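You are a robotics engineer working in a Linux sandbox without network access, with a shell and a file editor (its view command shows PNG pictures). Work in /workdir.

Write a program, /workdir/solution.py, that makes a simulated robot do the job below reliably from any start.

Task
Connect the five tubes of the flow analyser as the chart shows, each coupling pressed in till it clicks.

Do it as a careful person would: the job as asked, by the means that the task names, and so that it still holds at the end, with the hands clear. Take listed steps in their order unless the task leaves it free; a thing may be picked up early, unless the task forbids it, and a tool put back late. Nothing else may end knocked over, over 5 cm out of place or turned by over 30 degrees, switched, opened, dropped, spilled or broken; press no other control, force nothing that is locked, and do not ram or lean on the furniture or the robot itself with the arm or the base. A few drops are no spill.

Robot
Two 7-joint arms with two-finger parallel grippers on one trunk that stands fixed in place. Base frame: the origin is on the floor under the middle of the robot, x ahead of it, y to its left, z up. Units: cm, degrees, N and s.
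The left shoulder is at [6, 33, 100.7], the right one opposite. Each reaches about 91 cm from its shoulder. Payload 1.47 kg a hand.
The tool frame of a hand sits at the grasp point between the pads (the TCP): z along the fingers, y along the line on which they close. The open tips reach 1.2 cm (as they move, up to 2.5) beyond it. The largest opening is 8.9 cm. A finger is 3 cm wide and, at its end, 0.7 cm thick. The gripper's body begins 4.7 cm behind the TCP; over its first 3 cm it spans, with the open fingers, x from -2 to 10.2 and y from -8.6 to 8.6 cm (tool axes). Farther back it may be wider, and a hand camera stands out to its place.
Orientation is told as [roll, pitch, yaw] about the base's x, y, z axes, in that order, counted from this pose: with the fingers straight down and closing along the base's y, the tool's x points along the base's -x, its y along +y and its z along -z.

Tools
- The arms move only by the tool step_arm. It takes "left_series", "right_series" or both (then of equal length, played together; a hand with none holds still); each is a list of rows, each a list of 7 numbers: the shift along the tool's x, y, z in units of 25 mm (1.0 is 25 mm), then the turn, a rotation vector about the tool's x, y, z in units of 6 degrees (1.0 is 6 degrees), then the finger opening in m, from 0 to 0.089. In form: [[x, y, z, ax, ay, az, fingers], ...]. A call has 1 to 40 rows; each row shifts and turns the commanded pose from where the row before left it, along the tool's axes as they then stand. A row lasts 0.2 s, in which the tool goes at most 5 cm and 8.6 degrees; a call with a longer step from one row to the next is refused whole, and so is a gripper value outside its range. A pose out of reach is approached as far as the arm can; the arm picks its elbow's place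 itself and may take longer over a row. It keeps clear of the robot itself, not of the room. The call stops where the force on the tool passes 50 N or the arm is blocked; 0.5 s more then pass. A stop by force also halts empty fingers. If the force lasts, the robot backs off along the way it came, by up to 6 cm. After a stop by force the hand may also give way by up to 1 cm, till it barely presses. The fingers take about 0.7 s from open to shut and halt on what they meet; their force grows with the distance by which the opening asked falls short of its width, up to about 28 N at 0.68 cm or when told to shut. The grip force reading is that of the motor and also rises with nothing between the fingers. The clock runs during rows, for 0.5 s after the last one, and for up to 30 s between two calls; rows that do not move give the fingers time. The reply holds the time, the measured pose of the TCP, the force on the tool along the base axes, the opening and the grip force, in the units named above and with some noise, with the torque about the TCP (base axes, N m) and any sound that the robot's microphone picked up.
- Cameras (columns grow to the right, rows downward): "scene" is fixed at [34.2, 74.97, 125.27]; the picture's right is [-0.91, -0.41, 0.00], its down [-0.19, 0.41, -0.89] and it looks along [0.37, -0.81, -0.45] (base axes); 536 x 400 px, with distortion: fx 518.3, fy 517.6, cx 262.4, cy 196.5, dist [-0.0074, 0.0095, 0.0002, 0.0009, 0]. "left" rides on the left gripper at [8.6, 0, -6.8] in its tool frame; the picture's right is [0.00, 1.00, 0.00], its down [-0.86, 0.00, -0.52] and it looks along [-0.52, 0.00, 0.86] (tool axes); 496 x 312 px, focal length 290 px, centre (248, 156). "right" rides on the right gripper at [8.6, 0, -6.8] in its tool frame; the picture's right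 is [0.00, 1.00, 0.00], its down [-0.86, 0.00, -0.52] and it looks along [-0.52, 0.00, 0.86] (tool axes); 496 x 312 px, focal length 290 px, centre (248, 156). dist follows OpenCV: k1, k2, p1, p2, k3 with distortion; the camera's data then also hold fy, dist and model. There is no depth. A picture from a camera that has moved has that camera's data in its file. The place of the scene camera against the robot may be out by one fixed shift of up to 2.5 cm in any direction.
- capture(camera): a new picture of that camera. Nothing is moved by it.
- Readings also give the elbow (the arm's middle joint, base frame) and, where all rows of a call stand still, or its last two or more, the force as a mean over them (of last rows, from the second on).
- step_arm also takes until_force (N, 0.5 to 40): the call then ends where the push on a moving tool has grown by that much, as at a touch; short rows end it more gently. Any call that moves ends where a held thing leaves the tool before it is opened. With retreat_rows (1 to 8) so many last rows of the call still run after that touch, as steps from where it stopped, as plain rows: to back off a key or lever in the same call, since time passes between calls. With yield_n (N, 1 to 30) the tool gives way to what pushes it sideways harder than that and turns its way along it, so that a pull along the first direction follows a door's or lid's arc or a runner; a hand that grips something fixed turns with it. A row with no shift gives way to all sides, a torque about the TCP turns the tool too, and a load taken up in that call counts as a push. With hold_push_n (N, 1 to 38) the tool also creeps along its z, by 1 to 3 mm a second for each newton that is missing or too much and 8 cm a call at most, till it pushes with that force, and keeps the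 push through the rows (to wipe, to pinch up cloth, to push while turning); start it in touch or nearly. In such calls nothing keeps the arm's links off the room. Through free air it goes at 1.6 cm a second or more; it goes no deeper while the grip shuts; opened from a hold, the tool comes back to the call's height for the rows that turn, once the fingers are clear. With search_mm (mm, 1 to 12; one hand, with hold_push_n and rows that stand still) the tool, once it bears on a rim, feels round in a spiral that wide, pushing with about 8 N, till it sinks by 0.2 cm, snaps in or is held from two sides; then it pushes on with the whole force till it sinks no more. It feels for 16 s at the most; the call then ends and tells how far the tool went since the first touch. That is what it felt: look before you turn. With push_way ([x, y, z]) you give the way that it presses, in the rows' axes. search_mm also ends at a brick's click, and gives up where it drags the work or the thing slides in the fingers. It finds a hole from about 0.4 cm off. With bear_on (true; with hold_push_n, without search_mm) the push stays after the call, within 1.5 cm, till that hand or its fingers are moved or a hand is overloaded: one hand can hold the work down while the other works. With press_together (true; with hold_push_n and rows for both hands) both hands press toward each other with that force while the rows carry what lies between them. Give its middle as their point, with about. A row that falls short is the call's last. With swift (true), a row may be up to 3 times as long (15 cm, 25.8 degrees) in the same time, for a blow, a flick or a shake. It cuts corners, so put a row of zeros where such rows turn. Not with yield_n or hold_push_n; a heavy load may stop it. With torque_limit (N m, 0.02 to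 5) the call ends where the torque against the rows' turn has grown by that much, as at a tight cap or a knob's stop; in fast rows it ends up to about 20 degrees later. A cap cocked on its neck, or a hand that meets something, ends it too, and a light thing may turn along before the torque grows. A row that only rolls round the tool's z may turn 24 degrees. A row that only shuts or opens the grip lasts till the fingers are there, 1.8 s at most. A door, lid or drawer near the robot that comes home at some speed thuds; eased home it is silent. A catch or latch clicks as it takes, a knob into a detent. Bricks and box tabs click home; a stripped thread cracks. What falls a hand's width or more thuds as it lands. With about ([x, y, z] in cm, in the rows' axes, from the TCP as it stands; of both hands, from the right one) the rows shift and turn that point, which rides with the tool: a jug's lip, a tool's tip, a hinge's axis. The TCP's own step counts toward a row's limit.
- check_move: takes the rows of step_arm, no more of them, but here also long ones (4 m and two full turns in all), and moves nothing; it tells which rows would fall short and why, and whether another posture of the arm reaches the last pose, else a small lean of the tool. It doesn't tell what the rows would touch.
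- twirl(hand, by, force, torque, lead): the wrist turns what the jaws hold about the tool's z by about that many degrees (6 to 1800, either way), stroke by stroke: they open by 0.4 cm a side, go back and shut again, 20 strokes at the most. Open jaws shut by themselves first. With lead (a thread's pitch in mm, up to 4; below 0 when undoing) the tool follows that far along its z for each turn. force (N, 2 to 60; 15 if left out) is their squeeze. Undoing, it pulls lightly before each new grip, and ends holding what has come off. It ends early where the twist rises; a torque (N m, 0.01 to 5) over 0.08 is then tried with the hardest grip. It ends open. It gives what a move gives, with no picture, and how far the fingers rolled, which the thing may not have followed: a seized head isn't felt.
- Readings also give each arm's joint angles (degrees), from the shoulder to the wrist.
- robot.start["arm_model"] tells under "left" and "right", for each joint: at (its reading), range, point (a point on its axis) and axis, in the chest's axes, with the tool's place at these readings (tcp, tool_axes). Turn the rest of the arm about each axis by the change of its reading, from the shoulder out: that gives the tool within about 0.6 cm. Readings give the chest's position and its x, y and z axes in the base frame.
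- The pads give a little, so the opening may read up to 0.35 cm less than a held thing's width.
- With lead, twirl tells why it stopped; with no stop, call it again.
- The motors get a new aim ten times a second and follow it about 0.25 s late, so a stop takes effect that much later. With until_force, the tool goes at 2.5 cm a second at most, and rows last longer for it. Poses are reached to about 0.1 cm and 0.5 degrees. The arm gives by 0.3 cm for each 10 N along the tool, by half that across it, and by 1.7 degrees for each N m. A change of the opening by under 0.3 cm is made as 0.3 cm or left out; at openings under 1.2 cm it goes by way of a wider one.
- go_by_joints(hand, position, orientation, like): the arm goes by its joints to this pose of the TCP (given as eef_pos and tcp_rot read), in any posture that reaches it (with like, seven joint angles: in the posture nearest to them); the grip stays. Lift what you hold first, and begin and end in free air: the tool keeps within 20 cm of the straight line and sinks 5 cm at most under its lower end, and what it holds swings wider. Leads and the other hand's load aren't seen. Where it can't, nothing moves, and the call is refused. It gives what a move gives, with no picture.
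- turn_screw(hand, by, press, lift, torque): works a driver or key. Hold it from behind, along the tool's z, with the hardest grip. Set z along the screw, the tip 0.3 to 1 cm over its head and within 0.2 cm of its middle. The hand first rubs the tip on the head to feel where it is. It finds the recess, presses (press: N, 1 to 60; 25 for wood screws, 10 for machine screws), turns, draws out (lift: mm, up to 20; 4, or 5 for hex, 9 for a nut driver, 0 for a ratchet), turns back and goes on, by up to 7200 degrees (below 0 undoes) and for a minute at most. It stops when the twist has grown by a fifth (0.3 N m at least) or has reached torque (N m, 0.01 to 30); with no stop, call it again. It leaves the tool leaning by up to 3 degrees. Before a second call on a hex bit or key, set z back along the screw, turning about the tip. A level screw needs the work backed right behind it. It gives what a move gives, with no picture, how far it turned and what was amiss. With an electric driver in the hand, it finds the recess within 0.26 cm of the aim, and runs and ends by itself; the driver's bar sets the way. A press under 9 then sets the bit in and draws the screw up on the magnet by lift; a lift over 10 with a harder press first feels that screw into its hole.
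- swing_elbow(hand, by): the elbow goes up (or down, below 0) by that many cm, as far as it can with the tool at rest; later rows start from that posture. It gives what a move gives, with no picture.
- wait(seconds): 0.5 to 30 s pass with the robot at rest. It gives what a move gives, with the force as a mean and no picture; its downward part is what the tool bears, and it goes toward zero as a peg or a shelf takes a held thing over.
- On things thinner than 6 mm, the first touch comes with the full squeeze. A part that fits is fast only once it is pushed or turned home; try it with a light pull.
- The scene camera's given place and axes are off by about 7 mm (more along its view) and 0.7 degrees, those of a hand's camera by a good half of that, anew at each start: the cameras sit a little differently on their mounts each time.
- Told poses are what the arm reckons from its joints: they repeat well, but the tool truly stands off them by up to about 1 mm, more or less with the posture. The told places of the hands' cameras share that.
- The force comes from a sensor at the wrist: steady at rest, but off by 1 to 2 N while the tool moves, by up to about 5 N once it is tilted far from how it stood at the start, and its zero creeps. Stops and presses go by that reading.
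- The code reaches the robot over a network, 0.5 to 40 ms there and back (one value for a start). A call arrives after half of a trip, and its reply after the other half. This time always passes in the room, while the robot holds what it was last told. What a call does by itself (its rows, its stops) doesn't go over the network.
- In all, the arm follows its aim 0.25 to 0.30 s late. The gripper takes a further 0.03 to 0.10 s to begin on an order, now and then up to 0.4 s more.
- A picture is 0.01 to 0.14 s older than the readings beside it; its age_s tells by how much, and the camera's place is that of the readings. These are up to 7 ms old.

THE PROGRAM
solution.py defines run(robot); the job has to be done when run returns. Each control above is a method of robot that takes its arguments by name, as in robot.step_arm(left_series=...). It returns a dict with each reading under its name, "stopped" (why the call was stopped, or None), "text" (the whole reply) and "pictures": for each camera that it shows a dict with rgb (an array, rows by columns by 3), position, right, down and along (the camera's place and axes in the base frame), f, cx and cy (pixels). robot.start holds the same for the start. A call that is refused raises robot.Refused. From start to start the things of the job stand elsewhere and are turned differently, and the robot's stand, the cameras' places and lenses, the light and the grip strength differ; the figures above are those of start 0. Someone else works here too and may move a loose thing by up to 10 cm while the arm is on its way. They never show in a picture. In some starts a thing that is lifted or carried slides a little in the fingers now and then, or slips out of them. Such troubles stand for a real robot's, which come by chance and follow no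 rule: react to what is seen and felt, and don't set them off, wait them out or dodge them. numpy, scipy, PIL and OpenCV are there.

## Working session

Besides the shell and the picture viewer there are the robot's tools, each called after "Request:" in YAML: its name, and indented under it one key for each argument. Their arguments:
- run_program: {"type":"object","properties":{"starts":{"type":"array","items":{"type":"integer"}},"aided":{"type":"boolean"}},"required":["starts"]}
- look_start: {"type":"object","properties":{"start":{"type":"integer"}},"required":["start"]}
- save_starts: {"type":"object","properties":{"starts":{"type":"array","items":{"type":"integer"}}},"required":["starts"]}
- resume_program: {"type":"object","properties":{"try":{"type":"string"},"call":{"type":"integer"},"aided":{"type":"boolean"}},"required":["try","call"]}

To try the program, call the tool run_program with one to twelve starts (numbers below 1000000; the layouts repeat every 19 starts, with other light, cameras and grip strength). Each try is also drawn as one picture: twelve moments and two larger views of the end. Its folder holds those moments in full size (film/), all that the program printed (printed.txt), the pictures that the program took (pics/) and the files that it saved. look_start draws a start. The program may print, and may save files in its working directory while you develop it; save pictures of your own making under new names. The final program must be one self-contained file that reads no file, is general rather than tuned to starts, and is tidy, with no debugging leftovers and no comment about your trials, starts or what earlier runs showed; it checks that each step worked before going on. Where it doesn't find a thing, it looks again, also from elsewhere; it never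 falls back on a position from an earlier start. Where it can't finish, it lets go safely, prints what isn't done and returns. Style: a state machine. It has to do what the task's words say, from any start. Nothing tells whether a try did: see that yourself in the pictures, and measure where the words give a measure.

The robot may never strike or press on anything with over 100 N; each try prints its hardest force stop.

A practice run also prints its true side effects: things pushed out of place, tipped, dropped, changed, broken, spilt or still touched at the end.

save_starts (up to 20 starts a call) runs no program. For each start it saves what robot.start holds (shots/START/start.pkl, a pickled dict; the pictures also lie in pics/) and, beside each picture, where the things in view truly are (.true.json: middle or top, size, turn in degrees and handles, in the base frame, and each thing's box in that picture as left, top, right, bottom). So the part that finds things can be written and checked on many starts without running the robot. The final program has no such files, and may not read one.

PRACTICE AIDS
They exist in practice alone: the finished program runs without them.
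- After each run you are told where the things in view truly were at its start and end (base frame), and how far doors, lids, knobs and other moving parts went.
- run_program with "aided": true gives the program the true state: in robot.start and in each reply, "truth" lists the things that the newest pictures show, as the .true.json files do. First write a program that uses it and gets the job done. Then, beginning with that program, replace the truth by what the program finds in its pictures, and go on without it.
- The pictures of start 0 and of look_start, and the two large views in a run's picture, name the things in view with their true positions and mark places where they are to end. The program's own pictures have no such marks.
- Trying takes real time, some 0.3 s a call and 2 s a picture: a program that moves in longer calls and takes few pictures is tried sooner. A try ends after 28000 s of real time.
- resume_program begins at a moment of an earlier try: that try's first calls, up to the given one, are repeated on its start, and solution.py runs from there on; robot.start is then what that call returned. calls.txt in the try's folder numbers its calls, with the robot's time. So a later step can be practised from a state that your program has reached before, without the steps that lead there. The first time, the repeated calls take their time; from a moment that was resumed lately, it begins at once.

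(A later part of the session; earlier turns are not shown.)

```bash
cd /workdir; cat src/45_analyser.py src/50_tubes.py
```

```text
# ---------------------------------------------------------------- the analyser

def dark_spots(view, level):
    """The pixels at which the view shows a small dark spot on a plain bright ground at this level."""
    scale, low, high = 8, np.array([40.0, -60.0]), np.array([95.0, 50.0])
    x, y = np.meshgrid(*(np.arange(a, b, 1 / scale) for a, b in zip(low, high)), indexing="ij")
    pixels = view.project(np.stack([x, y, np.full_like(x, level)], axis=-1))[0].astype(np.float32)
    flat = cv2.GaussianBlur(cv2.remap(view.grey, pixels, None, cv2.INTER_LINEAR), (0, 0), 0.9)
    ring = cv2.circle(np.zeros((15, 15), np.uint8), (7, 7), 7, 1, 1)
    dimmest, brightest = cv2.erode(flat, ring), cv2.dilate(flat, ring)
    peaks = (flat == cv2.erode(flat, np.ones((9, 9)))) & (dimmest > 0.45)
    peaks &= (dimmest - flat > 0.07) & (dimmest - flat > 0.6 * (brightest - dimmest))
    spots = []
    for row, column in np.argwhere(peaks[6:-6, 6:-6]) + 6:
        near = np.s_[row - 5:row + 6, column - 5:column + 6]
        weight = np.maximum(0, 0.7 * dimmest[row, column] + 0.3 * flat[row, column] - flat[near])
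        spots.append((pixels[near] * weight[..., None]).sum(axis=(0, 1)) / weight.sum())
    spots = np.array(spots, float).reshape(-1, 2)
    return spots[view.sample(view.chroma, spots) < 0.12]


def rows_of_ten(marks, shortest, longest):
    """Rows of ten evenly spaced places, left to right, on which six or more of these level marks lie.

    Gives for each row its places and the index of the mark at each place, or -1.
    """
    rows = {}
    for a, b in itertools.permutations(marks, 2):
        step = b - a
        if not (shortest < norm(step) < longest and -step[1] > 0.8 * norm(step)):
            continue
        for tolerance in (0.15, 0.1, 0.07):
            places = np.round((marks - a) @ step / (step @ step))
            near = norm(marks - a - places[:, None] * step) < tolerance * norm(step)
            near = np.flatnonzero(near & (np.abs(places) < 10))
            if len(set(places[near])) < 2:
                break
            step, a = np.polyfit(places[near], marks[near], 1)
        at = dict(zip(places[near], near))
        for first in range(-9, 1):
            index = tuple(at.get(first + k, -1) for k in range(10))
            if index.count(-1) <= 4:
                rows[index] = a + (first + np.arange(10))[:, None] * step
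    return [(places, np.array(index)) for index, places in rows.items()]


def scaled_row(view, places, pitch):
    """The middle and the turn of a row with this pitch that the view shows at these places."""
    step = places[1] - places[0]
    return view.eye + (places.mean(axis=0) - view.eye) * pitch / norm(step), wrap(bearing(step) + np.pi / 2)


def find_analyser(view):
    """The analyser as this view shows it: a row of ten ports with the blue band behind it. None if it doesn't."""
    level = view.eye[2] - 40
    blue = (view.rgb[..., 2] - view.rgb[..., 0] > 0.06).astype(float)
    band = np.array([[u, v, 0] for u in (4.2, 4.8, 5.4) for v in np.linspace(-19.5, 19.5, 118)])
    best, found = 0.0, None
    for places, index in rows_of_ten(view.on_level(dark_spots(view, level), level), 3, 5):
        analyser = Analyser(*scaled_row(view, places, PORT_PITCH))
        pixels, _ = view.project(analyser.to_base(band))
        share = view.sample(blue, pixels).mean()
        score = share + 0.01 * (index >= 0).sum()
        if view.shows(pixels).all() and share > 0.25 and score > best:
            best, found = score, analyser
    return found


def read_chart(view):
    """The ports of each colour, read off the chart's row of dots, and that row's middle and turn. None if unclear."""
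    radius = 0.62 * view.focal / 36
    ring = 2.0 * radius * heading(np.linspace(0, 2 * np.pi, 24, endpoint=False))[:, :2]
    pixels, colours = [], []
    for colour, mask in view.masks.items():
        inside = cv2.GaussianBlur(cv2.distanceTransform(mask.astype(np.uint8), cv2.DIST_L2, 5), (0, 0), 1.0)
        peaks = np.argwhere((inside == cv2.dilate(inside, np.ones((9, 9)))) & (inside > 0.45 * radius))[:, ::-1]
        for pixel in peaks[view.sample(mask.astype(float), peaks[:, None] + ring).mean(axis=1) < 0.25]:
            pixels.append(pixel)
            colours.append(colour)
    if len(pixels) < 10:
        return None
    for places, index in rows_of_ten(view.on_level(np.array(pixels), view.eye[2] - 25), 2.5, 5.5):
        ports = {c: tuple(k for k in range(10) if index[k] >= 0 and colours[index[k]] == c) for c in COLOURS}
        if all(len(pair) == 2 for pair in ports.values()):
            return (ports, *scaled_row(view, places, CHART_PITCH))
    return None


def finger_tip_pixel(views):
    """Where one camera's views with shut fingers show the near edge of their tips, or None."""
    dark = np.max([v.grey for v in views], axis=0) < 0.3
    _, labels = cv2.connectedComponents(cv2.morphologyEx(dark.astype(np.uint8), cv2.MORPH_CLOSE, np.ones((1, 9))))
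    fingers = (labels == labels[-30, labels.shape[1] // 2]) & (labels > 0)
    rows = np.flatnonzero(fingers.sum(axis=1) > 18)
    if not len(rows) or fingers[rows[0] + 3:rows[0] + 9].sum(axis=1).max() > 50:
        return None
    return np.array([np.nonzero(fingers[rows[0] + 3:rows[0] + 9])[1].mean(), rows[0] - 0.5])


class Analyser:
    """Where the analyser stands. Its ports also serve as the marks by which the cameras are calibrated."""

    def __init__(self, middle, turn):
        self.middle, self.turn = middle, turn

    @property
    def axes(self):
        return rotation([0, 0, self.turn])

    def to_base(self, local):
        return self.middle + np.asarray(local, float) @ self.axes.T

    def to_local(self, points):
        return (points - self.middle) @ self.axes

    def furnish(self, room):
        for name, (low, high) in FIXTURES.items():
            room.put(name, low, high, self.middle, self.axes)

    def sightings(self, view, gate):
        """The numbers of the ports that the view shows, and their pixels."""
        spots = dark_spots(view, self.middle[2])
        if not len(spots):
            return np.zeros(0, int), spots
        apart = norm(self.to_base(PORTS)[:, None] - view.on_level(spots, self.middle[2]))
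        seen = np.flatnonzero(apart.min(axis=1) < gate)
        return seen, spots[apart.argmin(axis=1)[seen]]

    def calibrate(self, views):
        """Fits the analyser's place and the cameras' mounts to the ports and finger tips in these views."""
        cameras = list(dict.fromkeys(v.camera for v in views))
        shut = [[v for v in views if v.camera is c and v.opening < 0.2] for c in cameras]
        tips = [(group[0], finger_tip_pixel(group)) for group in shut if len(group) > 1]
        tips = [(view, pixel) for view, pixel in tips if pixel is not None]
        spread = np.tile([0.3, 0.3, 0.3, 0.006, 0.006, 0.006], len(cameras))
        count = 4 + len(spread)

        def errors(x, sightings):
            self.middle, self.turn = x[:3], x[3]
            for camera, mount in zip(cameras, x[4:count].reshape(-1, 6)):
                camera.mount = mount
            out, ports = [x[4:count] / spread, x[count:] / 0.06], self.to_base(PORTS)
            for view, slack, (seen, pixels) in zip(views, x[count:].reshape(-1, 3), sightings):
                view.settle()
                out.append((view.project(ports[seen] + slack)[0] - pixels).ravel() / 0.3)
            for view, pixel in tips:
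                out.append((view.project(view.tool[0] + view.tool[1] @ [1.5, 0, FINGER_TIP - 0.05])[0] - pixel) / 1.2)
            return np.concatenate(out)

        x = np.concatenate([self.middle, [self.turn], *(c.mount for c in cameras), np.zeros(3 * len(views))])
        for gate in (1.6, 0.5):
            sightings = [self.sightings(view, gate) for view in views]
            x = least_squares(errors, x, args=(sightings,), loss="soft_l1", f_scale=2, x_scale="jac", max_nfev=20).x
            misfit = errors(x, sightings)
        return x, misfit, sightings, tips


def put_chart(room, middle, turn):
    room.put("chart", *CHART_BOARD, middle, rotation([0, 0, turn]) @ rotation([0, CHART_LEAN, 0]))


# ---------------------------------------------------------------- tubes

def votes(view, colour, points, room):
    """For each point: up to 1 if the view shows the colour's middle line there, -1 if it shows none, 0 if it can't."""
    _, middle, covered = view.ridges(colour)
    pixels, _ = view.project(points)
    shown = view.shows(pixels)
    vote = np.zeros(shown.shape)
    vote[shown] = 2 * view.sample(middle, pixels[shown]) - 1
    against = vote < 0
    excused = view.sample(covered, pixels[against]) > 0.3
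    for name in ("case", "left rail", "right rail", "pump", "heater and cell"):
        excused |= room.hides(name, view.eye, points[against])
    vote[against] *= np.where(excused, 0.05, 1)
    return vote


def triangulate(views, colour, room, low, high):
    """Points between two levels at which the views agree on this colour, how thick it is there, and how sure."""
    found = [np.zeros((0, 5))]
    for view in views:
        pixels = np.argwhere(view.masks[colour] & (view.ridges(colour)[1] > 0.88))[:, ::-1]
        _, depth = view.project(view.on_level(pixels, low))
        _, keep = np.unique(np.round(pixels * depth[:, None] / view.focal / 0.25), axis=0, return_index=True)
        pixels = pixels[keep]
        if not len(pixels):
            continue
        levels = np.arange(low, min(high, view.eye[2] - 5), 0.14)
        points = view.on_level(pixels[:, None], levels)
        score = -0.02 * (levels - low) - 3.0 * (room.distances(points, ["case", "left rail", "right rail"]).min(-1) < -0.1)
        for other in views:
            if norm(other.eye - view.eye) > 3:
                score += votes(other, colour, points, room)
        best = score.argmax(axis=1)
        points, score = points[np.arange(len(best)), best], score.max(axis=1)
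        points, score = points[score > 0.5], score[score > 0.5]
        radii = []
        for other in views:
            at, depth = other.project(points)
            radius = (other.sample(other.ridges(colour)[0], at) - 0.5) * depth / other.focal
            radii.append(np.where(other.shows(at) & (radius > 0), radius, 0))
        found.append(np.column_stack([points, np.sort(radii, axis=0)[-2], score]))
    found = np.vstack(found)
    found = found[room.distances(found[:, :3], ["chart"])[:, 0] > 0.9]
    return found[:, :3], found[:, 3], found[:, 4]


def groups(points, link):
    """A label for each point, the same for points that steps no longer than link join."""
    return connected_components(sparse.csr_matrix(norm(points[:, None] - points) < link), directed=False)[1]


class Tube:
    """One tube as some views show it: points along it, points of its couplings, and how they hang together."""

    def __init__(self, views, colour, room, low, high):
        self.colour = colour
        points, radii, score = triangulate(views, colour, room, low, high)
        sure = score > min(1.2, 0.7 * (len(views) - 1) - 0.1)
        points, thick = points[sure], radii[sure] > 0.5
        self.bodies = [body for body in self.clusters(self.thinned(points[thick]), 0.8) if len(body) >= 4][:2]
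        self.body_points = np.vstack([np.zeros((0, 3)), *self.bodies])
        points = self.thinned(points)
        if self.bodies and len(points):
            points = points[cKDTree(self.body_points).query(points)[0] > 0.95]
        self.points = np.vstack([np.zeros((0, 3)), *(part for part in self.clusters(points, 0.8) if len(part) >= 4)])
        self.apart = norm(self.points[:, None] - self.points)
        self.along = self.apart
        if len(self.points):
            bridges = minimum_spanning_tree(self.apart).toarray()
            self.along = dijkstra(np.maximum(bridges * (bridges < 6), self.apart * (self.apart < 0.75)), directed=False)

    @staticmethod
    def thinned(points):
        """The points that aren't strays, each drawn to the middle of its neighbours, about 0.3 cm apart."""
        near = norm(points[:, None] - points) < 0.5
        count = near.sum(axis=1)
        points = ((near @ points) / np.maximum(count, 1)[:, None])[count >= 3]
        return points[np.unique(np.round(points / 0.3), axis=0, return_index=True)[1]]

    @staticmethod
    def clusters(points, link):
        if not len(points):
            return []
        labels = groups(points, link)
        return sorted((points[labels == k] for k in set(labels)), key=len, reverse=True)

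    def root(self, body):
        """The index of the point at which the tube leaves this coupling."""
        near = self.apart < 1.3
        lopsided = norm(near @ self.points / near.sum(axis=1)[:, None] - self.points)
        return np.argmin(np.abs(norm(self.points - body.mean(axis=0)) - SPIGOT_REACH) - 3 * lopsided)

    def tangent(self, index):
        """The tube's direction at this point, and how far it strays from a straight line there."""
        near = self.points[self.apart[index] < 1.4]
        if len(near) < 6:
            return UP, np.inf
        _, spread, axes = np.linalg.svd(near - near.mean(axis=0), full_matrices=False)
        return axes[0], norm(spread[1:]) / np.sqrt(len(near))

    def covers(self, other):
        """The places at which this tube lies on the other one."""
        mine = np.vstack([self.points, self.body_points])
        theirs = np.vstack([other.points, other.body_points])
        offset = mine[:, None] - theirs
        close = norm(offset[..., :2]) < 0.6
        crossing = np.flatnonzero(close.any(axis=1))
        if not len(crossing):
            return []
        labels = groups(mine[crossing], 1.2)
        places = [crossing[labels == k] for k in set(labels)]
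        return [mine[at].mean(axis=0) for at in places if np.median(offset[at][close[at]][:, 2]) > 0]


class Pinch:
    """A way to take a tube between the finger tips."""

    OPENING, HOVER = 1.7, 6.0

    def __init__(self, tube, index, pos, frame, flat, cost, arms_length, toward_end):
        self.tube, self.index, self.pos, self.frame, self.flat, self.cost = tube, index, pos, frame, flat, cost
        self.from_end = arms_length
        self.near_side = np.sign(toward_end @ frame[:, 0])
        self.hand = self.posture = None

    @property
    def hover(self):
        return self.pos - self.HOVER * self.frame[:, 2], self.frame


def pinch_frames(tangent):
    """Tool frames whose fingers close across this tangent, and a cost for each."""
    level = unit(tangent * [1, 1, 0])
    slope = np.arctan2(tangent[2], norm(tangent[:2]))
    frames, costs = [], []
    for side, yaw, pitch, roll in itertools.product((1, -1), (0, -0.45, 0.45), (0, -0.25, 0.25, -0.55, 0.55),
                                                    (0, -0.16, 0.16, -0.45, 0.45)):
        frames.append((side, yaw, pitch, roll))
        costs.append(2.5 * abs(yaw) + 1.5 * abs(roll) + 0.8 * abs(pitch) + 1.5 * (pitch + side * slope) ** 2)
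    side, yaw, pitch, roll = np.array(frames).T
    upright = frame_from(-UP, heading(bearing(level) + yaw) * side[:, None])
    return upright @ rotation(np.outer(roll, [1, 0, 0])) @ rotation(np.outer(pitch, [0, 1, 0])), np.array(costs)


def pinches(tube, ends, clutter, room):
    """The pinches on this tube that the hand has room for, the best first: near a free end, and with nothing else in them.

    ends are the tube's free couplings; clutter holds the points and radii of all other loose things.
    """
    roots = [tube.root(body) for body in ends]
    from_end = tube.along[roots].min(axis=0) + 0.3 if roots else np.full(len(tube.points), 12.0)
    balls = hand_balls(Pinch.OPENING)
    found, taken = [], []
    for index in np.argsort(np.abs(from_end - 6.5)):
        tangent, stray = tube.tangent(index)
        if from_end[index] < 3.5 or stray > 0.3 or abs(tangent[2]) > 0.85 or (tube.apart[index, taken] < 0.9).any():
            continue
        taken.append(index)
        point = tube.points[index].copy()
        above_ground = room.distances(point, GROUNDS).min()
        flat = above_ground < 0.45 and room.distances(point - 0.5 * UP, GROUNDS).min() < 0
        if flat:
            point[2] += TUBE_RADIUS - above_ground
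        frames, cost = pinch_frames(tangent)
        depths = np.array([0.9, 0.7, 0.55, 0.4, 0.28, 0.17])
        lowest = -np.sign(np.round(frames[:, 2, 0], 2))[:, None] * frames[:, :, 0] * (above_ground < 1)
        pos = point - 1.1 * lowest[:, None] + (depths[:, None] - FINGER_TIP) * frames[:, None, :, 2]
        gaps = room.gaps(place_balls(balls, pos, frames[:, None]), balls[:, 3])
        fits = (gaps > [-0.12 if name == "table" or flat and name in GROUNDS else 0.3 for name in room.boxes]).all(axis=2)
        deepest = fits.argmax(axis=1)
        pos, gaps = pos[np.arange(len(pos)), deepest], gaps[np.arange(len(pos)), deepest]

        own = np.vstack([np.insert(tube.points[tube.along[index] > 2.6], 3, TUBE_RADIUS, axis=1),
                         np.insert(tube.body_points, 3, BODY_RADIUS, axis=1), clutter])
        own = own[norm(own[:, :3] - point) < 9]
        local = np.einsum("fpi,fij->fpj", own[:, :3] - pos[:, None], frames)
        outer = Pinch.OPENING / 2 + np.interp(local[..., 2], [-2, 1.3, 1.4], [2.4, 1.3, 0.65])
        outside = np.max([np.abs(local[..., 0]) - 1.5, np.abs(local[..., 1]) - outer, local[..., 2] - FINGER_TIP], axis=0)
        crowding = (outside - own[:, 3]).min(axis=1, initial=1.0)

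        cost += 8 * np.maximum(0, 0.5 - crowding) + 4 * stray + 1.2 * (0.9 - depths[deepest])
        cost += 2 * np.maximum(0, 1 - np.delete(gaps, list(room.boxes).index("table"), axis=1).min(axis=1))
        cost += np.interp(from_end[index], [3.5, 5, 8, 10, 12, 30], [2, 0, 0, 1, 4, 5])
        behind = tube.points[np.argmin(np.where(tube.apart[index] < 1.5, from_end, np.inf))] - tube.points[index]
        found += [Pinch(tube, index, pos[k], frames[k], depths[deepest[k]] < 0.5, cost[k], min(from_end[index], 15), behind)
                  for k in np.flatnonzero(fits.any(axis=1) & (crowding > -0.5))]
    return sorted(found, key=lambda pinch: pinch.cost)
```

```bash
cd /workdir; cat dev.py x_survey.py off.py; cat show.py
```

```text
# ======== DEV ========
import pickle as _pk, time as _time, sys as _sys, os as _os, traceback as _tb
class _Log:
    def __init__(self, robot):
        self.r = robot; self.start = robot.start; self.Refused = robot.Refused; self.n = 0; self.t0 = _time.time()
        self.f = open('log.pkl', 'wb'); _pk.dump(('start', {}, robot.start), self.f); self.t = robot.start.get('t', 0)
    def __getattr__(self, name):
        fn = getattr(self.r, name)
        def call(**kw):
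            self.n += 1
            try:
                rep = fn(**kw)
            except self.Refused as e:
                _pk.dump((name, kw, 'REFUSED ' + str(e)), self.f); self.f.flush()
                print('   [%d] %s REFUSED %s' % (self.n, name, str(e)[:200])); raise
            _pk.dump((name, kw, rep), self.f); self.f.flush()
            self.t = rep.get('t', self.t); self.truth = rep.get('truth', getattr(self, 'truth', None))
            if name == 'go_by_joints':
                d = np.array(rep[kw['hand'] + '_joint angles']) - kw['like']
                if np.abs(d).max() > 6: print('   [%d] posture off' % self.n, d.round())
            if rep.get('stopped') or rep.get('heard') or 'out of reach' in rep.get('text', ''):
                print('   [%d] t%.0f %s stopped=%s heard=%s %s' % (self.n, self.t, name, rep.get('stopped'), rep.get('heard'), 'OUT OF REACH' if 'out of reach' in rep.get('text', '') else ''))
            return rep
        return call
import builtins as _bi
_out = [None]
def print(*a):
    if _out[0] is None: _out[0] = open('debug.txt', 'w')
    _bi.print(*a, file=_out[0], flush=True)
class View:
    def __init__(self,*a): pass
def run(robot):
    robot=_Log(robot); g=Rig(robot)
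    c,r=g.balls('right'); g.room.put('wall',[-100,-200,0],[200,(c[0,:,1]-r).min()-1,250])
    g.room.put('bench',[45,-100,0],[200,100,88]); g.room.put('chart',[85,-100,0],[200,100,100])
    def look(h,eye,target,rolls):
        s=SIDE[h]; eye=np.array([eye[0],-5+s*eye[1],eye[2]],float); target=np.array([target[0],-5+s*target[1],target[2]],float)
        tops=heading(np.radians(np.array(rolls,float))*-s)+[0,0,0.3]
        P,F=camera_pose(np.tile(eye,(len(tops),1)),target,tops)
        t=_time.time(); i=g.reach(h,P,F,np.arange(len(tops))*0.5)
        print(h,eye,i,g.state[h+'_joint angles'],g.state['t'],round(_time.time()-t,1))
        if g.asked[h]: g.fingers(h,0)
        g.look(h)
    for h in ('right','left'):
        look(h,(64,17,119),(68,9,78),[0,20,-20])
    for h in ('right','left'):
        look(h,(67,3,106),(65,2,78),[35,20])
        look(h,(72,8,113),(95,2,88),[0])
        look(h,(78,14,112),(74,20,73),[0,20,-20])
        look(h,(74,32,111),(72,25,73),[20,0,-20,40])
        look(h,(58,28,111),(62,23,73),[0,20,-20])
import pickle,glob,numpy as np,cv2,sys,importlib,types
from tools import grid
def build(parts=None):
    src=''.join(open(f).read() for f in sorted(glob.glob('/workdir/src/*.py')))
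    m=types.ModuleType('S'); open('/tmp/S.py','w').write(src); exec(compile(src,'/tmp/S.py','exec'),m.__dict__); sys.modules['S']=m; return m
def readlog(d):
    out=[]
    with open(d+'/log.pkl','rb') as f:
        while True:
            try: out.append(pickle.load(f))
            except Exception: break
    return out
def rundir(s): return sorted(glob.glob('/workdir/runs/*_start%d'%s))[-1]
def shots(d):
    """list of (hand, picture, state, truth)"""
    L=readlog(d); st=L[0][2]; out=[]
    for name,kw,rep in L[1:]:
        if isinstance(rep,str): continue
        if name=='capture': out.append((kw['camera'],rep['pictures'][kw['camera']],st,rep.get('truth')))
        elif 'left_eef_pos' in rep: st=rep
    return L[0][2],out
SURVEY={s-38:sorted(glob.glob('/workdir/runs/01[345]_start%d'%s))[0] for s in range(38,57)}
def views_of(S,d):
    st,sh=shots(d); cams={h:S.Camera(h) for h in S.HANDS}; V=[]
    for h,p,s,t in sh:
        v=S.View(p,cams[h],(np.array(s[h+'_eef_pos']),S.frame_from_angles(s[h+'_tcp_rot'])),s[h+'_gripper_width']); v.truth=t; v.raw=p['rgb']; v.state=s; V.append(v)
    return st,V
def calibrated(S,k):
    st,V=views_of(S,SURVEY[k]); m,t,mounts=pickle.load(open('/workdir/v/cal.pkl','rb'))[k]
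    for v in V: v.camera.mount=mounts[v.camera.hand]; v.settle()
    return st,V,S.Analyser(m,t)
def ortho(v,A,u0,u1,v0,v1,w,ppc,ticks=0):
    U,W=np.meshgrid(np.arange(u1,u0,-1/ppc),np.arange(v1,v0,-1/ppc),indexing='ij')
    px=v.project(A.to_base(np.stack([U,W,np.full_like(U,w)],-1)))[0].astype(np.float32)
    im=cv2.remap((np.clip(v.rgb,0,1)*255).astype(np.uint8)[...,::-1].copy(),px,None,cv2.INTER_CUBIC)
    if ticks:
        for u in np.arange(np.ceil(u0/ticks)*ticks,u1,ticks):
            r=int((u1-u)*ppc); cv2.line(im,(0,r),(8,r),(0,255,255),1); cv2.putText(im,'%g'%u,(9,r+4),0,0.35,(0,255,255),1)
        for u in np.arange(np.ceil(v0/ticks)*ticks,v1,ticks):
            r=int((v1-u)*ppc); cv2.line(im,(r,0),(r,8),(0,255,255),1); cv2.putText(im,'%g'%u,(r-8,19),0,0.35,(0,255,255),1)
    return im
BGR=dict(zip(("red","orange","yellow","green","blue"),[(0,0,255),(0,140,255),(0,230,230),(0,220,0),(255,120,0)]))
def room_of(S,V,A):
    R=S.Room(); A.furnish(R)
    c=S.read_chart(V[3]) or S.read_chart(V[8]) or (None,A.to_base([30,0,7.5]),0)
    S.put_chart(R,c[1],c[2]); return R
class Plan:
    """top view with a side view below"""
    def __init__(s,A,S,v0=-50,v1=48,ppc=10,u0=-17,u1=30,h=14):
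        s.A,s.v1,s.ppc,s.u1,s.u0,s.h=A,v1,ppc,u1,u0,h; s.im=np.full((int((u1-u0+h)*ppc),int((v1-v0)*ppc),3),30,np.uint8)
        for n,(lo,hi) in S.FIXTURES.items():
            cv2.rectangle(s.im,s.top(lo),s.top(hi),(90,90,90),1)
            if n not in('table','wall'): cv2.rectangle(s.im,s.side(lo),s.side(hi),(70,70,70),1)
    def top(s,l): return int((s.v1-l[1])*s.ppc),int((s.u1-l[0])*s.ppc)
    def side(s,l): return int((s.v1-l[1])*s.ppc),int((s.u1-s.u0+s.h-6-l[2])*s.ppc)
    def dots(s,P,col,r=1,th=-1):
        for l in s.A.to_local(np.reshape(P,(-1,3))):
            cv2.circle(s.im,s.top(l),r,col,th); cv2.circle(s.im,s.side(l),r,col,th)
    def line(s,P,col,th=1):
        L=s.A.to_local(np.reshape(P,(-1,3)))
        for f in (s.top,s.side): cv2.polylines(s.im,[np.array([f(l) for l in L],np.int32)],False,col,th)
import sys,glob
from tools import *
d=sorted(glob.glob('runs/%s*'%sys.argv[1]))[0]
fs=sorted(glob.glob(d+'/pics/*.png'))
fs=[f for f in fs if '/000_' not in f]
if len(sys.argv)>2:
    sel=sys.argv[2]
    if ':' in sel:
        a,b=sel.split(':'); fs=[f for f in fs if int(a or 0)<=int(f.split('/')[-1].split('_')[0])<=int(b or 99999)]
    else:
        ids=[int(x) for x in sel.split(',')]; fs=[f for f in fs if int(f.split('/')[-1].split('_')[0]) in ids]
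cols=int(sys.argv[3]) if len(sys.argv)>3 else 3
s=float(sys.argv[4]) if len(sys.argv)>4 else 1
ims=[cv2.imread(f) for f in fs]
ims=[i if i.shape[0]<=312 else cv2.resize(i,None,fx=312/i.shape[0],fy=312/i.shape[0],interpolation=cv2.INTER_AREA) for i in ims]
grid(ims,'v/b.png',cols,s,labels=[f.split('/')[-1][:-4] for f in fs])
print(len(fs))
```

```bash
cd /workdir; cat old/e7.py | tail -150; echo ------; cat t_pinch.py t_tr.py t_cal.py; ls runs; ls old
```

```text
def truth_pose(g,which,hint,cam='right'):
    g.snap(cam)
    cs=[t for t in g.cap['truth'] if t['name']=='red coupling']
    t=min(cs,key=lambda t:np.linalg.norm(np.array(t['centre'])-which)); print(t)
    return t
def axes(t,hint):
    y=np.radians(t['yaw']); n=np.array([np.cos(y),np.sin(y),0]); h=np.cross(n,UP)
    if h@hint<0: h=-h
    tl=np.radians(t['tilt']); a=h*np.sin(tl)-UP*np.cos(tl); s=h*np.cos(tl)+UP*np.sin(tl)
    return np.array(t['centre'])-0.3*s+2.15*a,a,s
TH=np.radians(40)
PIN=np.array([-0.5-2.2*np.sin(TH),0,2.5+2.2*np.cos(TH)])
def toolpose(tip,a,s):
    R=frame_from(a*np.cos(TH)+s*np.sin(TH),s)
    return tip-R@PIN,R
def run(robot):
    class R0: pass
    st=dict(robot.start); st.update(pickle.load(open('/workdir/shots/0/start.pkl','rb')) if 0 else {})
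    g=Rig(robot); g.grip['left']=0
    hint=np.array([0.82,0.57,0])
    g.move('left',[62,15,99],down(215),step=2)
    g.last=robot.wait(seconds=2)
    tip,a,s=axes(truth_pose(g,[66,17,91],hint,'left'),hint)
    P,R=toolpose(tip,a,s)
    g.joints('right',P-R[:,2]*10,R); g.snap('right');g.snap('scene')
    g.move('right',P-R[:,2]*5,R,grip=0.03); g.snap('right')
    tip,a,s=axes(truth_pose(g,[66,17,91],hint,'left'),hint)
    P,R=toolpose(tip,a,s)
    g.move('right',P,R,step=1); g.snap('right'); g.snap('scene')
    g.fingers('right',0.0); g.snap('right')
    g.fingers('left',0.03)
    g.move('left',[55,32,108],down(200),step=3); g.snap('scene')
    port=np.array([67.6,18.7,78.])
    hint=unit([0.76,0.65,0])
    P,R=toolpose(port+[0,0,2],-UP,hint)
    g.move('right',P,R,step=1.5,turn=4); g.snap('right'); g.snap('scene')
    t=truth_pose(g,port,hint)
    P,R=toolpose(port+[0,0,-0.7],-UP,hint)
    g.move('right',P,R,step=0.3,until_force=3); g.snap('right')
    t=truth_pose(g,port,hint)
    g.last=robot.step_arm(right_series=[[0,0,0,0,0,0,0]]*5,hold_push_n=25,search_mm=5,push_way=[float(x) for x in R.T@-UP]); print(g.last['text'][-400:]); print(g.last.keys())
    t=truth_pose(g,port,hint)
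    g.fingers('right',0.03)
    p,R=g.pose('right'); g.move('right',p-R[:,2]*12,R,step=2)
    t=truth_pose(g,port,hint); g.snap('scene')
------
from off import *
import time
S=build(); ims=[]
class R0: pass
ks=[int(a) for a in sys.argv[1:]] or range(19)
for k in ks:
    st,V,A=calibrated(S,k); r=R0(); r.start=st; g=S.Rig(r); g.room=R=room_of(S,V,A); t=time.time(); P=Plan(A,S,ppc=7,h=1)
    W=[V[i] for i in (0,1,4,5,6,9,10,11)]
    T={c:S.Tube(W,c,R,A.middle[2]-4.9,A.middle[2]+9) for c in S.COLOURS}; o=[]
    for c,tb in T.items():
        P.dots(tb.points,BGR[c],1); P.dots(tb.body_points,BGR[c],4)
    for c,tb in T.items():
        if len(tb.points)<10: o.append(c+' none'); continue
        cl=np.vstack([np.insert(x.points,3,0.19,axis=1) for x in T.values() if x is not tb]+[np.insert(x.body_points,3,0.75,axis=1) for x in T.values() if x is not tb])
        ps=S.pinches(tb,tb.bodies,cl,R); best=None
        for h in S.HANDS:
            for lo in range(0,min(len(ps),600),150):
                pp=ps[lo:lo+150]
                q,i=g.arms[h].postures(np.array([p.pos for p in pp]),np.array([p.frame for p in pp]))
                if not len(q): continue
                cen,rad=g.balls(h,q,1.7); gap=R.gaps(cen[:,:18],rad[:18]).min(1)
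                tot=np.array([pp[j].cost for j in i])+4*g.arms[h].strain(q)+100*(gap<1.5)
                j=tot.argmin()
                if best is None or tot[j]<best[0]: best=(tot[j],h,pp[i[j]])
        under=[x[0] for x in S.COLOURS if x!=c and T[x].covers(tb)]
        if best is None: o.append(c+' unreachable %d'%len(ps)); continue
        p=best[2]; o.append('%s%d %s c%.1f e%.0f t%d %s%s'%(c[0],len(tb.bodies),best[1][0],best[0],p.from_end,np.degrees(np.arccos(-p.frame[2,2])),'F' if p.flat else '','<'+''.join(under) if under else ''))
        for sy in (-1,1): P.line([p.pos+p.frame@[x,sy*y,2.47] for x,y in ((-1.5,.85),(1.5,.85),(1.5,1.5),(-1.5,1.5),(-1.5,.85))],(255,255,255))
    print(k,' | '.join(o),round(time.time()-t,1)); ims.append(P.im)
grid(ims,'v/a.png',3,0.95,labels=ks)
from off import *
import time
S=build(); ims=[]
ks=[int(a) for a in sys.argv[1:]]
for k in ks:
    st,V,A=calibrated(S,k); R=room_of(S,V,A); t=time.time(); P=Plan(A,S)
    W=[V[i] for i in (0,1,4,5,6,9,10,11)]
    for c in S.COLOURS:
        p,r,sc=S.triangulate(W,c,R,A.middle[2]-4.9,A.middle[2]+9)
        P.dots(p[sc<1.3],tuple(x//2 for x in BGR[c]),1); P.dots(p[sc>=1.3],BGR[c],1); P.dots(p[(r>0.5)&(sc>1.3)],(255,255,255),1)
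    for x in {tuple(x['centre']) for v in V for x in v.truth if 'coupling' in x['name']}: P.dots(x,(200,200,200),12,1)
    print(k,round(time.time()-t,1)); ims.append(P.im)
grid(ims,'v/a.png',2,labels=ks)
from off import *
import time
S=build()
np.set_printoptions(suppress=True,linewidth=200)
for k,d in SURVEY.items():
    st,V,A=calibrated(S,k); t=time.time()
    rows=[S.find_analyser(v) for v in V[:2]]
    ch=[S.read_chart(v) for v in (V[3],V[8])]
    print(k,[None if r is None else (r.middle-A.middle).round(1).tolist() for r in rows],[None if c is None else ([c[0][x] for x in ('red','yellow','blue','green','orange')],A.to_local(c[1]).round(1).tolist(),round(np.degrees(c[2]))) for c in ch],round(time.time()-t,1))
002_start0
003_start0
004_start0
005_start0
006_start0
007_start0
008_start0
009_start0
010_start7
011_start0
012_start19
012_start26
013_start38
013_start39
013_start40
013_start41
013_start42
013_start43
014_start44
014_start45
014_start46
014_start47
014_start48
014_start49
014_start50
014_start51
014_start52
014_start53
014_start54
014_start55
015_start56
armfit.py
e1.py
e2.py
e3.py
e4.py
e5.py
e6.py
e7.py
explore_lib.py
toolview.py
```

View /workdir/start0/pics/000_scene.png

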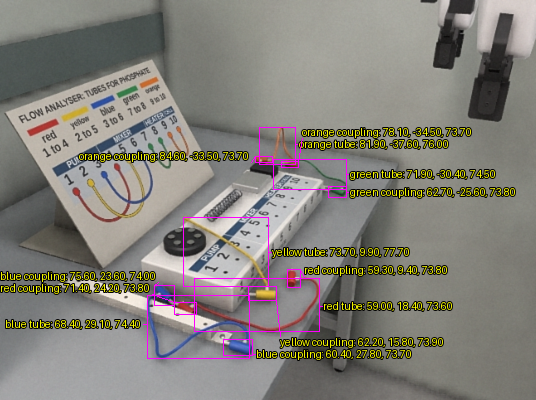

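```bash
cd /workdir; ls runs/011_start0 runs/011_start0/pics | head -50; cat runs/011_start0/printed.txt | cut -c1-400 | head -60; python3 show.py 011 0:999 3 1
```

```text
runs/011_start0:
calls.txt
film
film.png
pics
printed.txt
snap_000_left.pkl
snap_001_right.pkl
snap_002_scene.pkl
snap_003_right.pkl
snap_004_left.pkl
snap_005_right.pkl
snap_006_scene.pkl
snap_007_right.pkl
snap_008_scene.pkl
snap_009_right.pkl
snap_010_scene.pkl
snap_011_right.pkl
snap_012_right.pkl
snap_013_right.pkl
snap_014_right.pkl
snap_015_right.pkl
snap_016_scene.pkl
solution.py

runs/011_start0/pics:
040_left.json
040_left.png
042_right.json
042_right.png
043_scene.json
043_scene.png
045_right.json
045_right.png
046_left.json
046_left.png
048_right.json
048_right.png
049_scene.json
049_scene.png
051_right.json
051_right.png
054_scene.json
054_scene.png
056_right.json
056_right.png
057_scene.json
057_scene.png
058_right.json
058_right.png
t43.4 real2 left [61.99 15.   99.12] err [-0.01  0.    0.12] 0.2 F [-0.5, -0.4, 0.5] w 0.32 27.6 q [51.1, 28.9, -44.6, 82.6, 20.4, 76.7, 40.4] None [] 
{'name': 'red coupling', 'centre': [65.4, 17.5, 91.3], 'size': [1.5, 2.1, 4.3], 'yaw': 122.0, 'tilt': 69, 'foot_top_z': [89.4, 93.1]}
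ik [ True] [ 50.  75.  -4.  91.  17. -94.  -1.]
REFUSED it found no way there; nothing moved
t49.0 real13 right [59.14 13.59 89.19] err [0.02 0.02 0.12] 0.3 F [0.9, -1.0, 0.6] w 2.96 0.0 q [12.8, 95.1, 57.3, 82.0, -31.1, -80.8, -49.8] None [] 
{'name': 'red coupling', 'centre': [65.4, 17.5, 91.2], 'size': [1.5, 2.1, 4.3], 'yaw': 122.0, 'tilt': 69, 'foot_top_z': [89.4, 93.1]}
t50.5 real16 right [63.04 16.06 90.41] err [-0.09 -0.02 -0.19] 0.4 F [0.8, -1.0, 0.7] w 2.96 0.0 q [17.9, 96.5, 58.7, 68.0, -30.6, -72.0, -46.7] None [] 
t51.9 real19 right [63.06 16.03 90.44]  F [0.9, -0.9, 0.9] w 1.48 28.6 q [17.8, 96.5, 58.7, 68.1, -30.6, -72.0, -46.7] None [] 
t53.1 real21 left [62.06 14.99 99.03]  F [0.1, 0.1, 0.3] w 3.04 0.0 q [50.9, 29.1, -44.5, 82.4, 20.5, 76.8, 40.3] None [] 
t55.0 real23 left [ 54.86  32.03 108.  ] err [-0.14  0.03  0.  ] 0.2 F [0.1, -0.1, 0.3] w 3.04 0.1 q [49.3, 2.9, -49.6, 96.2, 2.1, 81.8, 19.4] None [] 
t59.9 real32 right [66.81 17.96 84.47] err [0.14 0.06 0.03] 0.2 F [-0.1, -0.7, 0.7] w 1.48 27.9 q [58.5, 56.2, -24.5, 73.8, 50.1, 17.2, -32.8] None [] 
{'name': 'red coupling', 'centre': [68.1, 19.1, 82.1], 'size': [1.5, 2.1, 4.3], 'yaw': 141.0, 'tilt': 1, 'foot_top_z': [80.0, 84.3]}
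t62.4 real38 right [66.65 17.85 82.5 ] err [-0.02 -0.05  0.76] 0.3 F [-0.3, -0.9, 1.2] w 1.48 28.7 q [57.4, 57.7, -22.3, 73.8, 50.9, 15.0, -34.3] stopped in row 10 (right hand): the force on the tool changed by as much as was asked; the commanded pose now lies on the row's line, as far along as the tool got [] 
{'name': 'red coupling', 'centre': [67.9, 19.0, 80.2], 'size': [1.5, 2.1, 4.3], 'yaw': 141.0, 'tilt': 1, 'foot_top_z': [78.0, 82.3]}
, 112.29]
right joints allow a turn about the tool's z of: [220.0, -220.0]
the right tool went since the first touch: [-0.56, -0.28, -1.27]
chest position: [0.01, -0.0, 100.7]
chest axes: [[1.0, 0.0, -0.0001], [0.0, 1.0, 0.0], [0.0001, 0.0, 1.0]]
heard: snap
stops so far: 1
stopped in row 5 (right hand): it sank and bears again, or is held from two sides; the commanded pose is now the measured one
dict_keys(['stopped', 'text', 't', 'left_eef_pos', 'left_tcp_rot', 'left_contact_force', 'left_mean force', 'left_torque', 'left_gripper_width', 'left_grasp_force', 'left_joint angles', 'left_elbow', 'right_eef_pos', 'right_tcp_rot', 'right_contact_force', 'right_mean force', 'right_torque', 'right_gripper_width', 'right_grasp_force', 'right_joint angles', 'right_elbow', "right joints allow a turn
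{'name': 'red coupling', 'centre': [67.5, 18.7, 79.0], 'size': [1.5, 2.1, 4.3], 'yaw': 140.0, 'tilt': 1, 'foot_top_z': [76.8, 81.1]}
t73.2 real59 right [66.16 17.66 81.15]  F [-0.2, -0.7, -0.1] w 2.96 0.0 q [56.1, 57.6, -17.9, 76.4, 51.3, 8.0, -36.6] None [] 
t75.1 real60 right [59.82 12.5  90.01] err [-0.07 -0.06 -0.01] 0.1 F [-0.7, -0.7, 0.0] w 2.96 0.1 q [62.4, 33.6, -20.2, 102.6, 50.3, 5.1, -39.3] None [] 
{'name': 'red coupling', 'centre': [67.5, 18.7, 79.0], 'size': [1.5, 2.1, 4.3], 'yaw': 140.0, 'tilt': 1, 'foot_top_z': [76.8, 81.1]}
17
```

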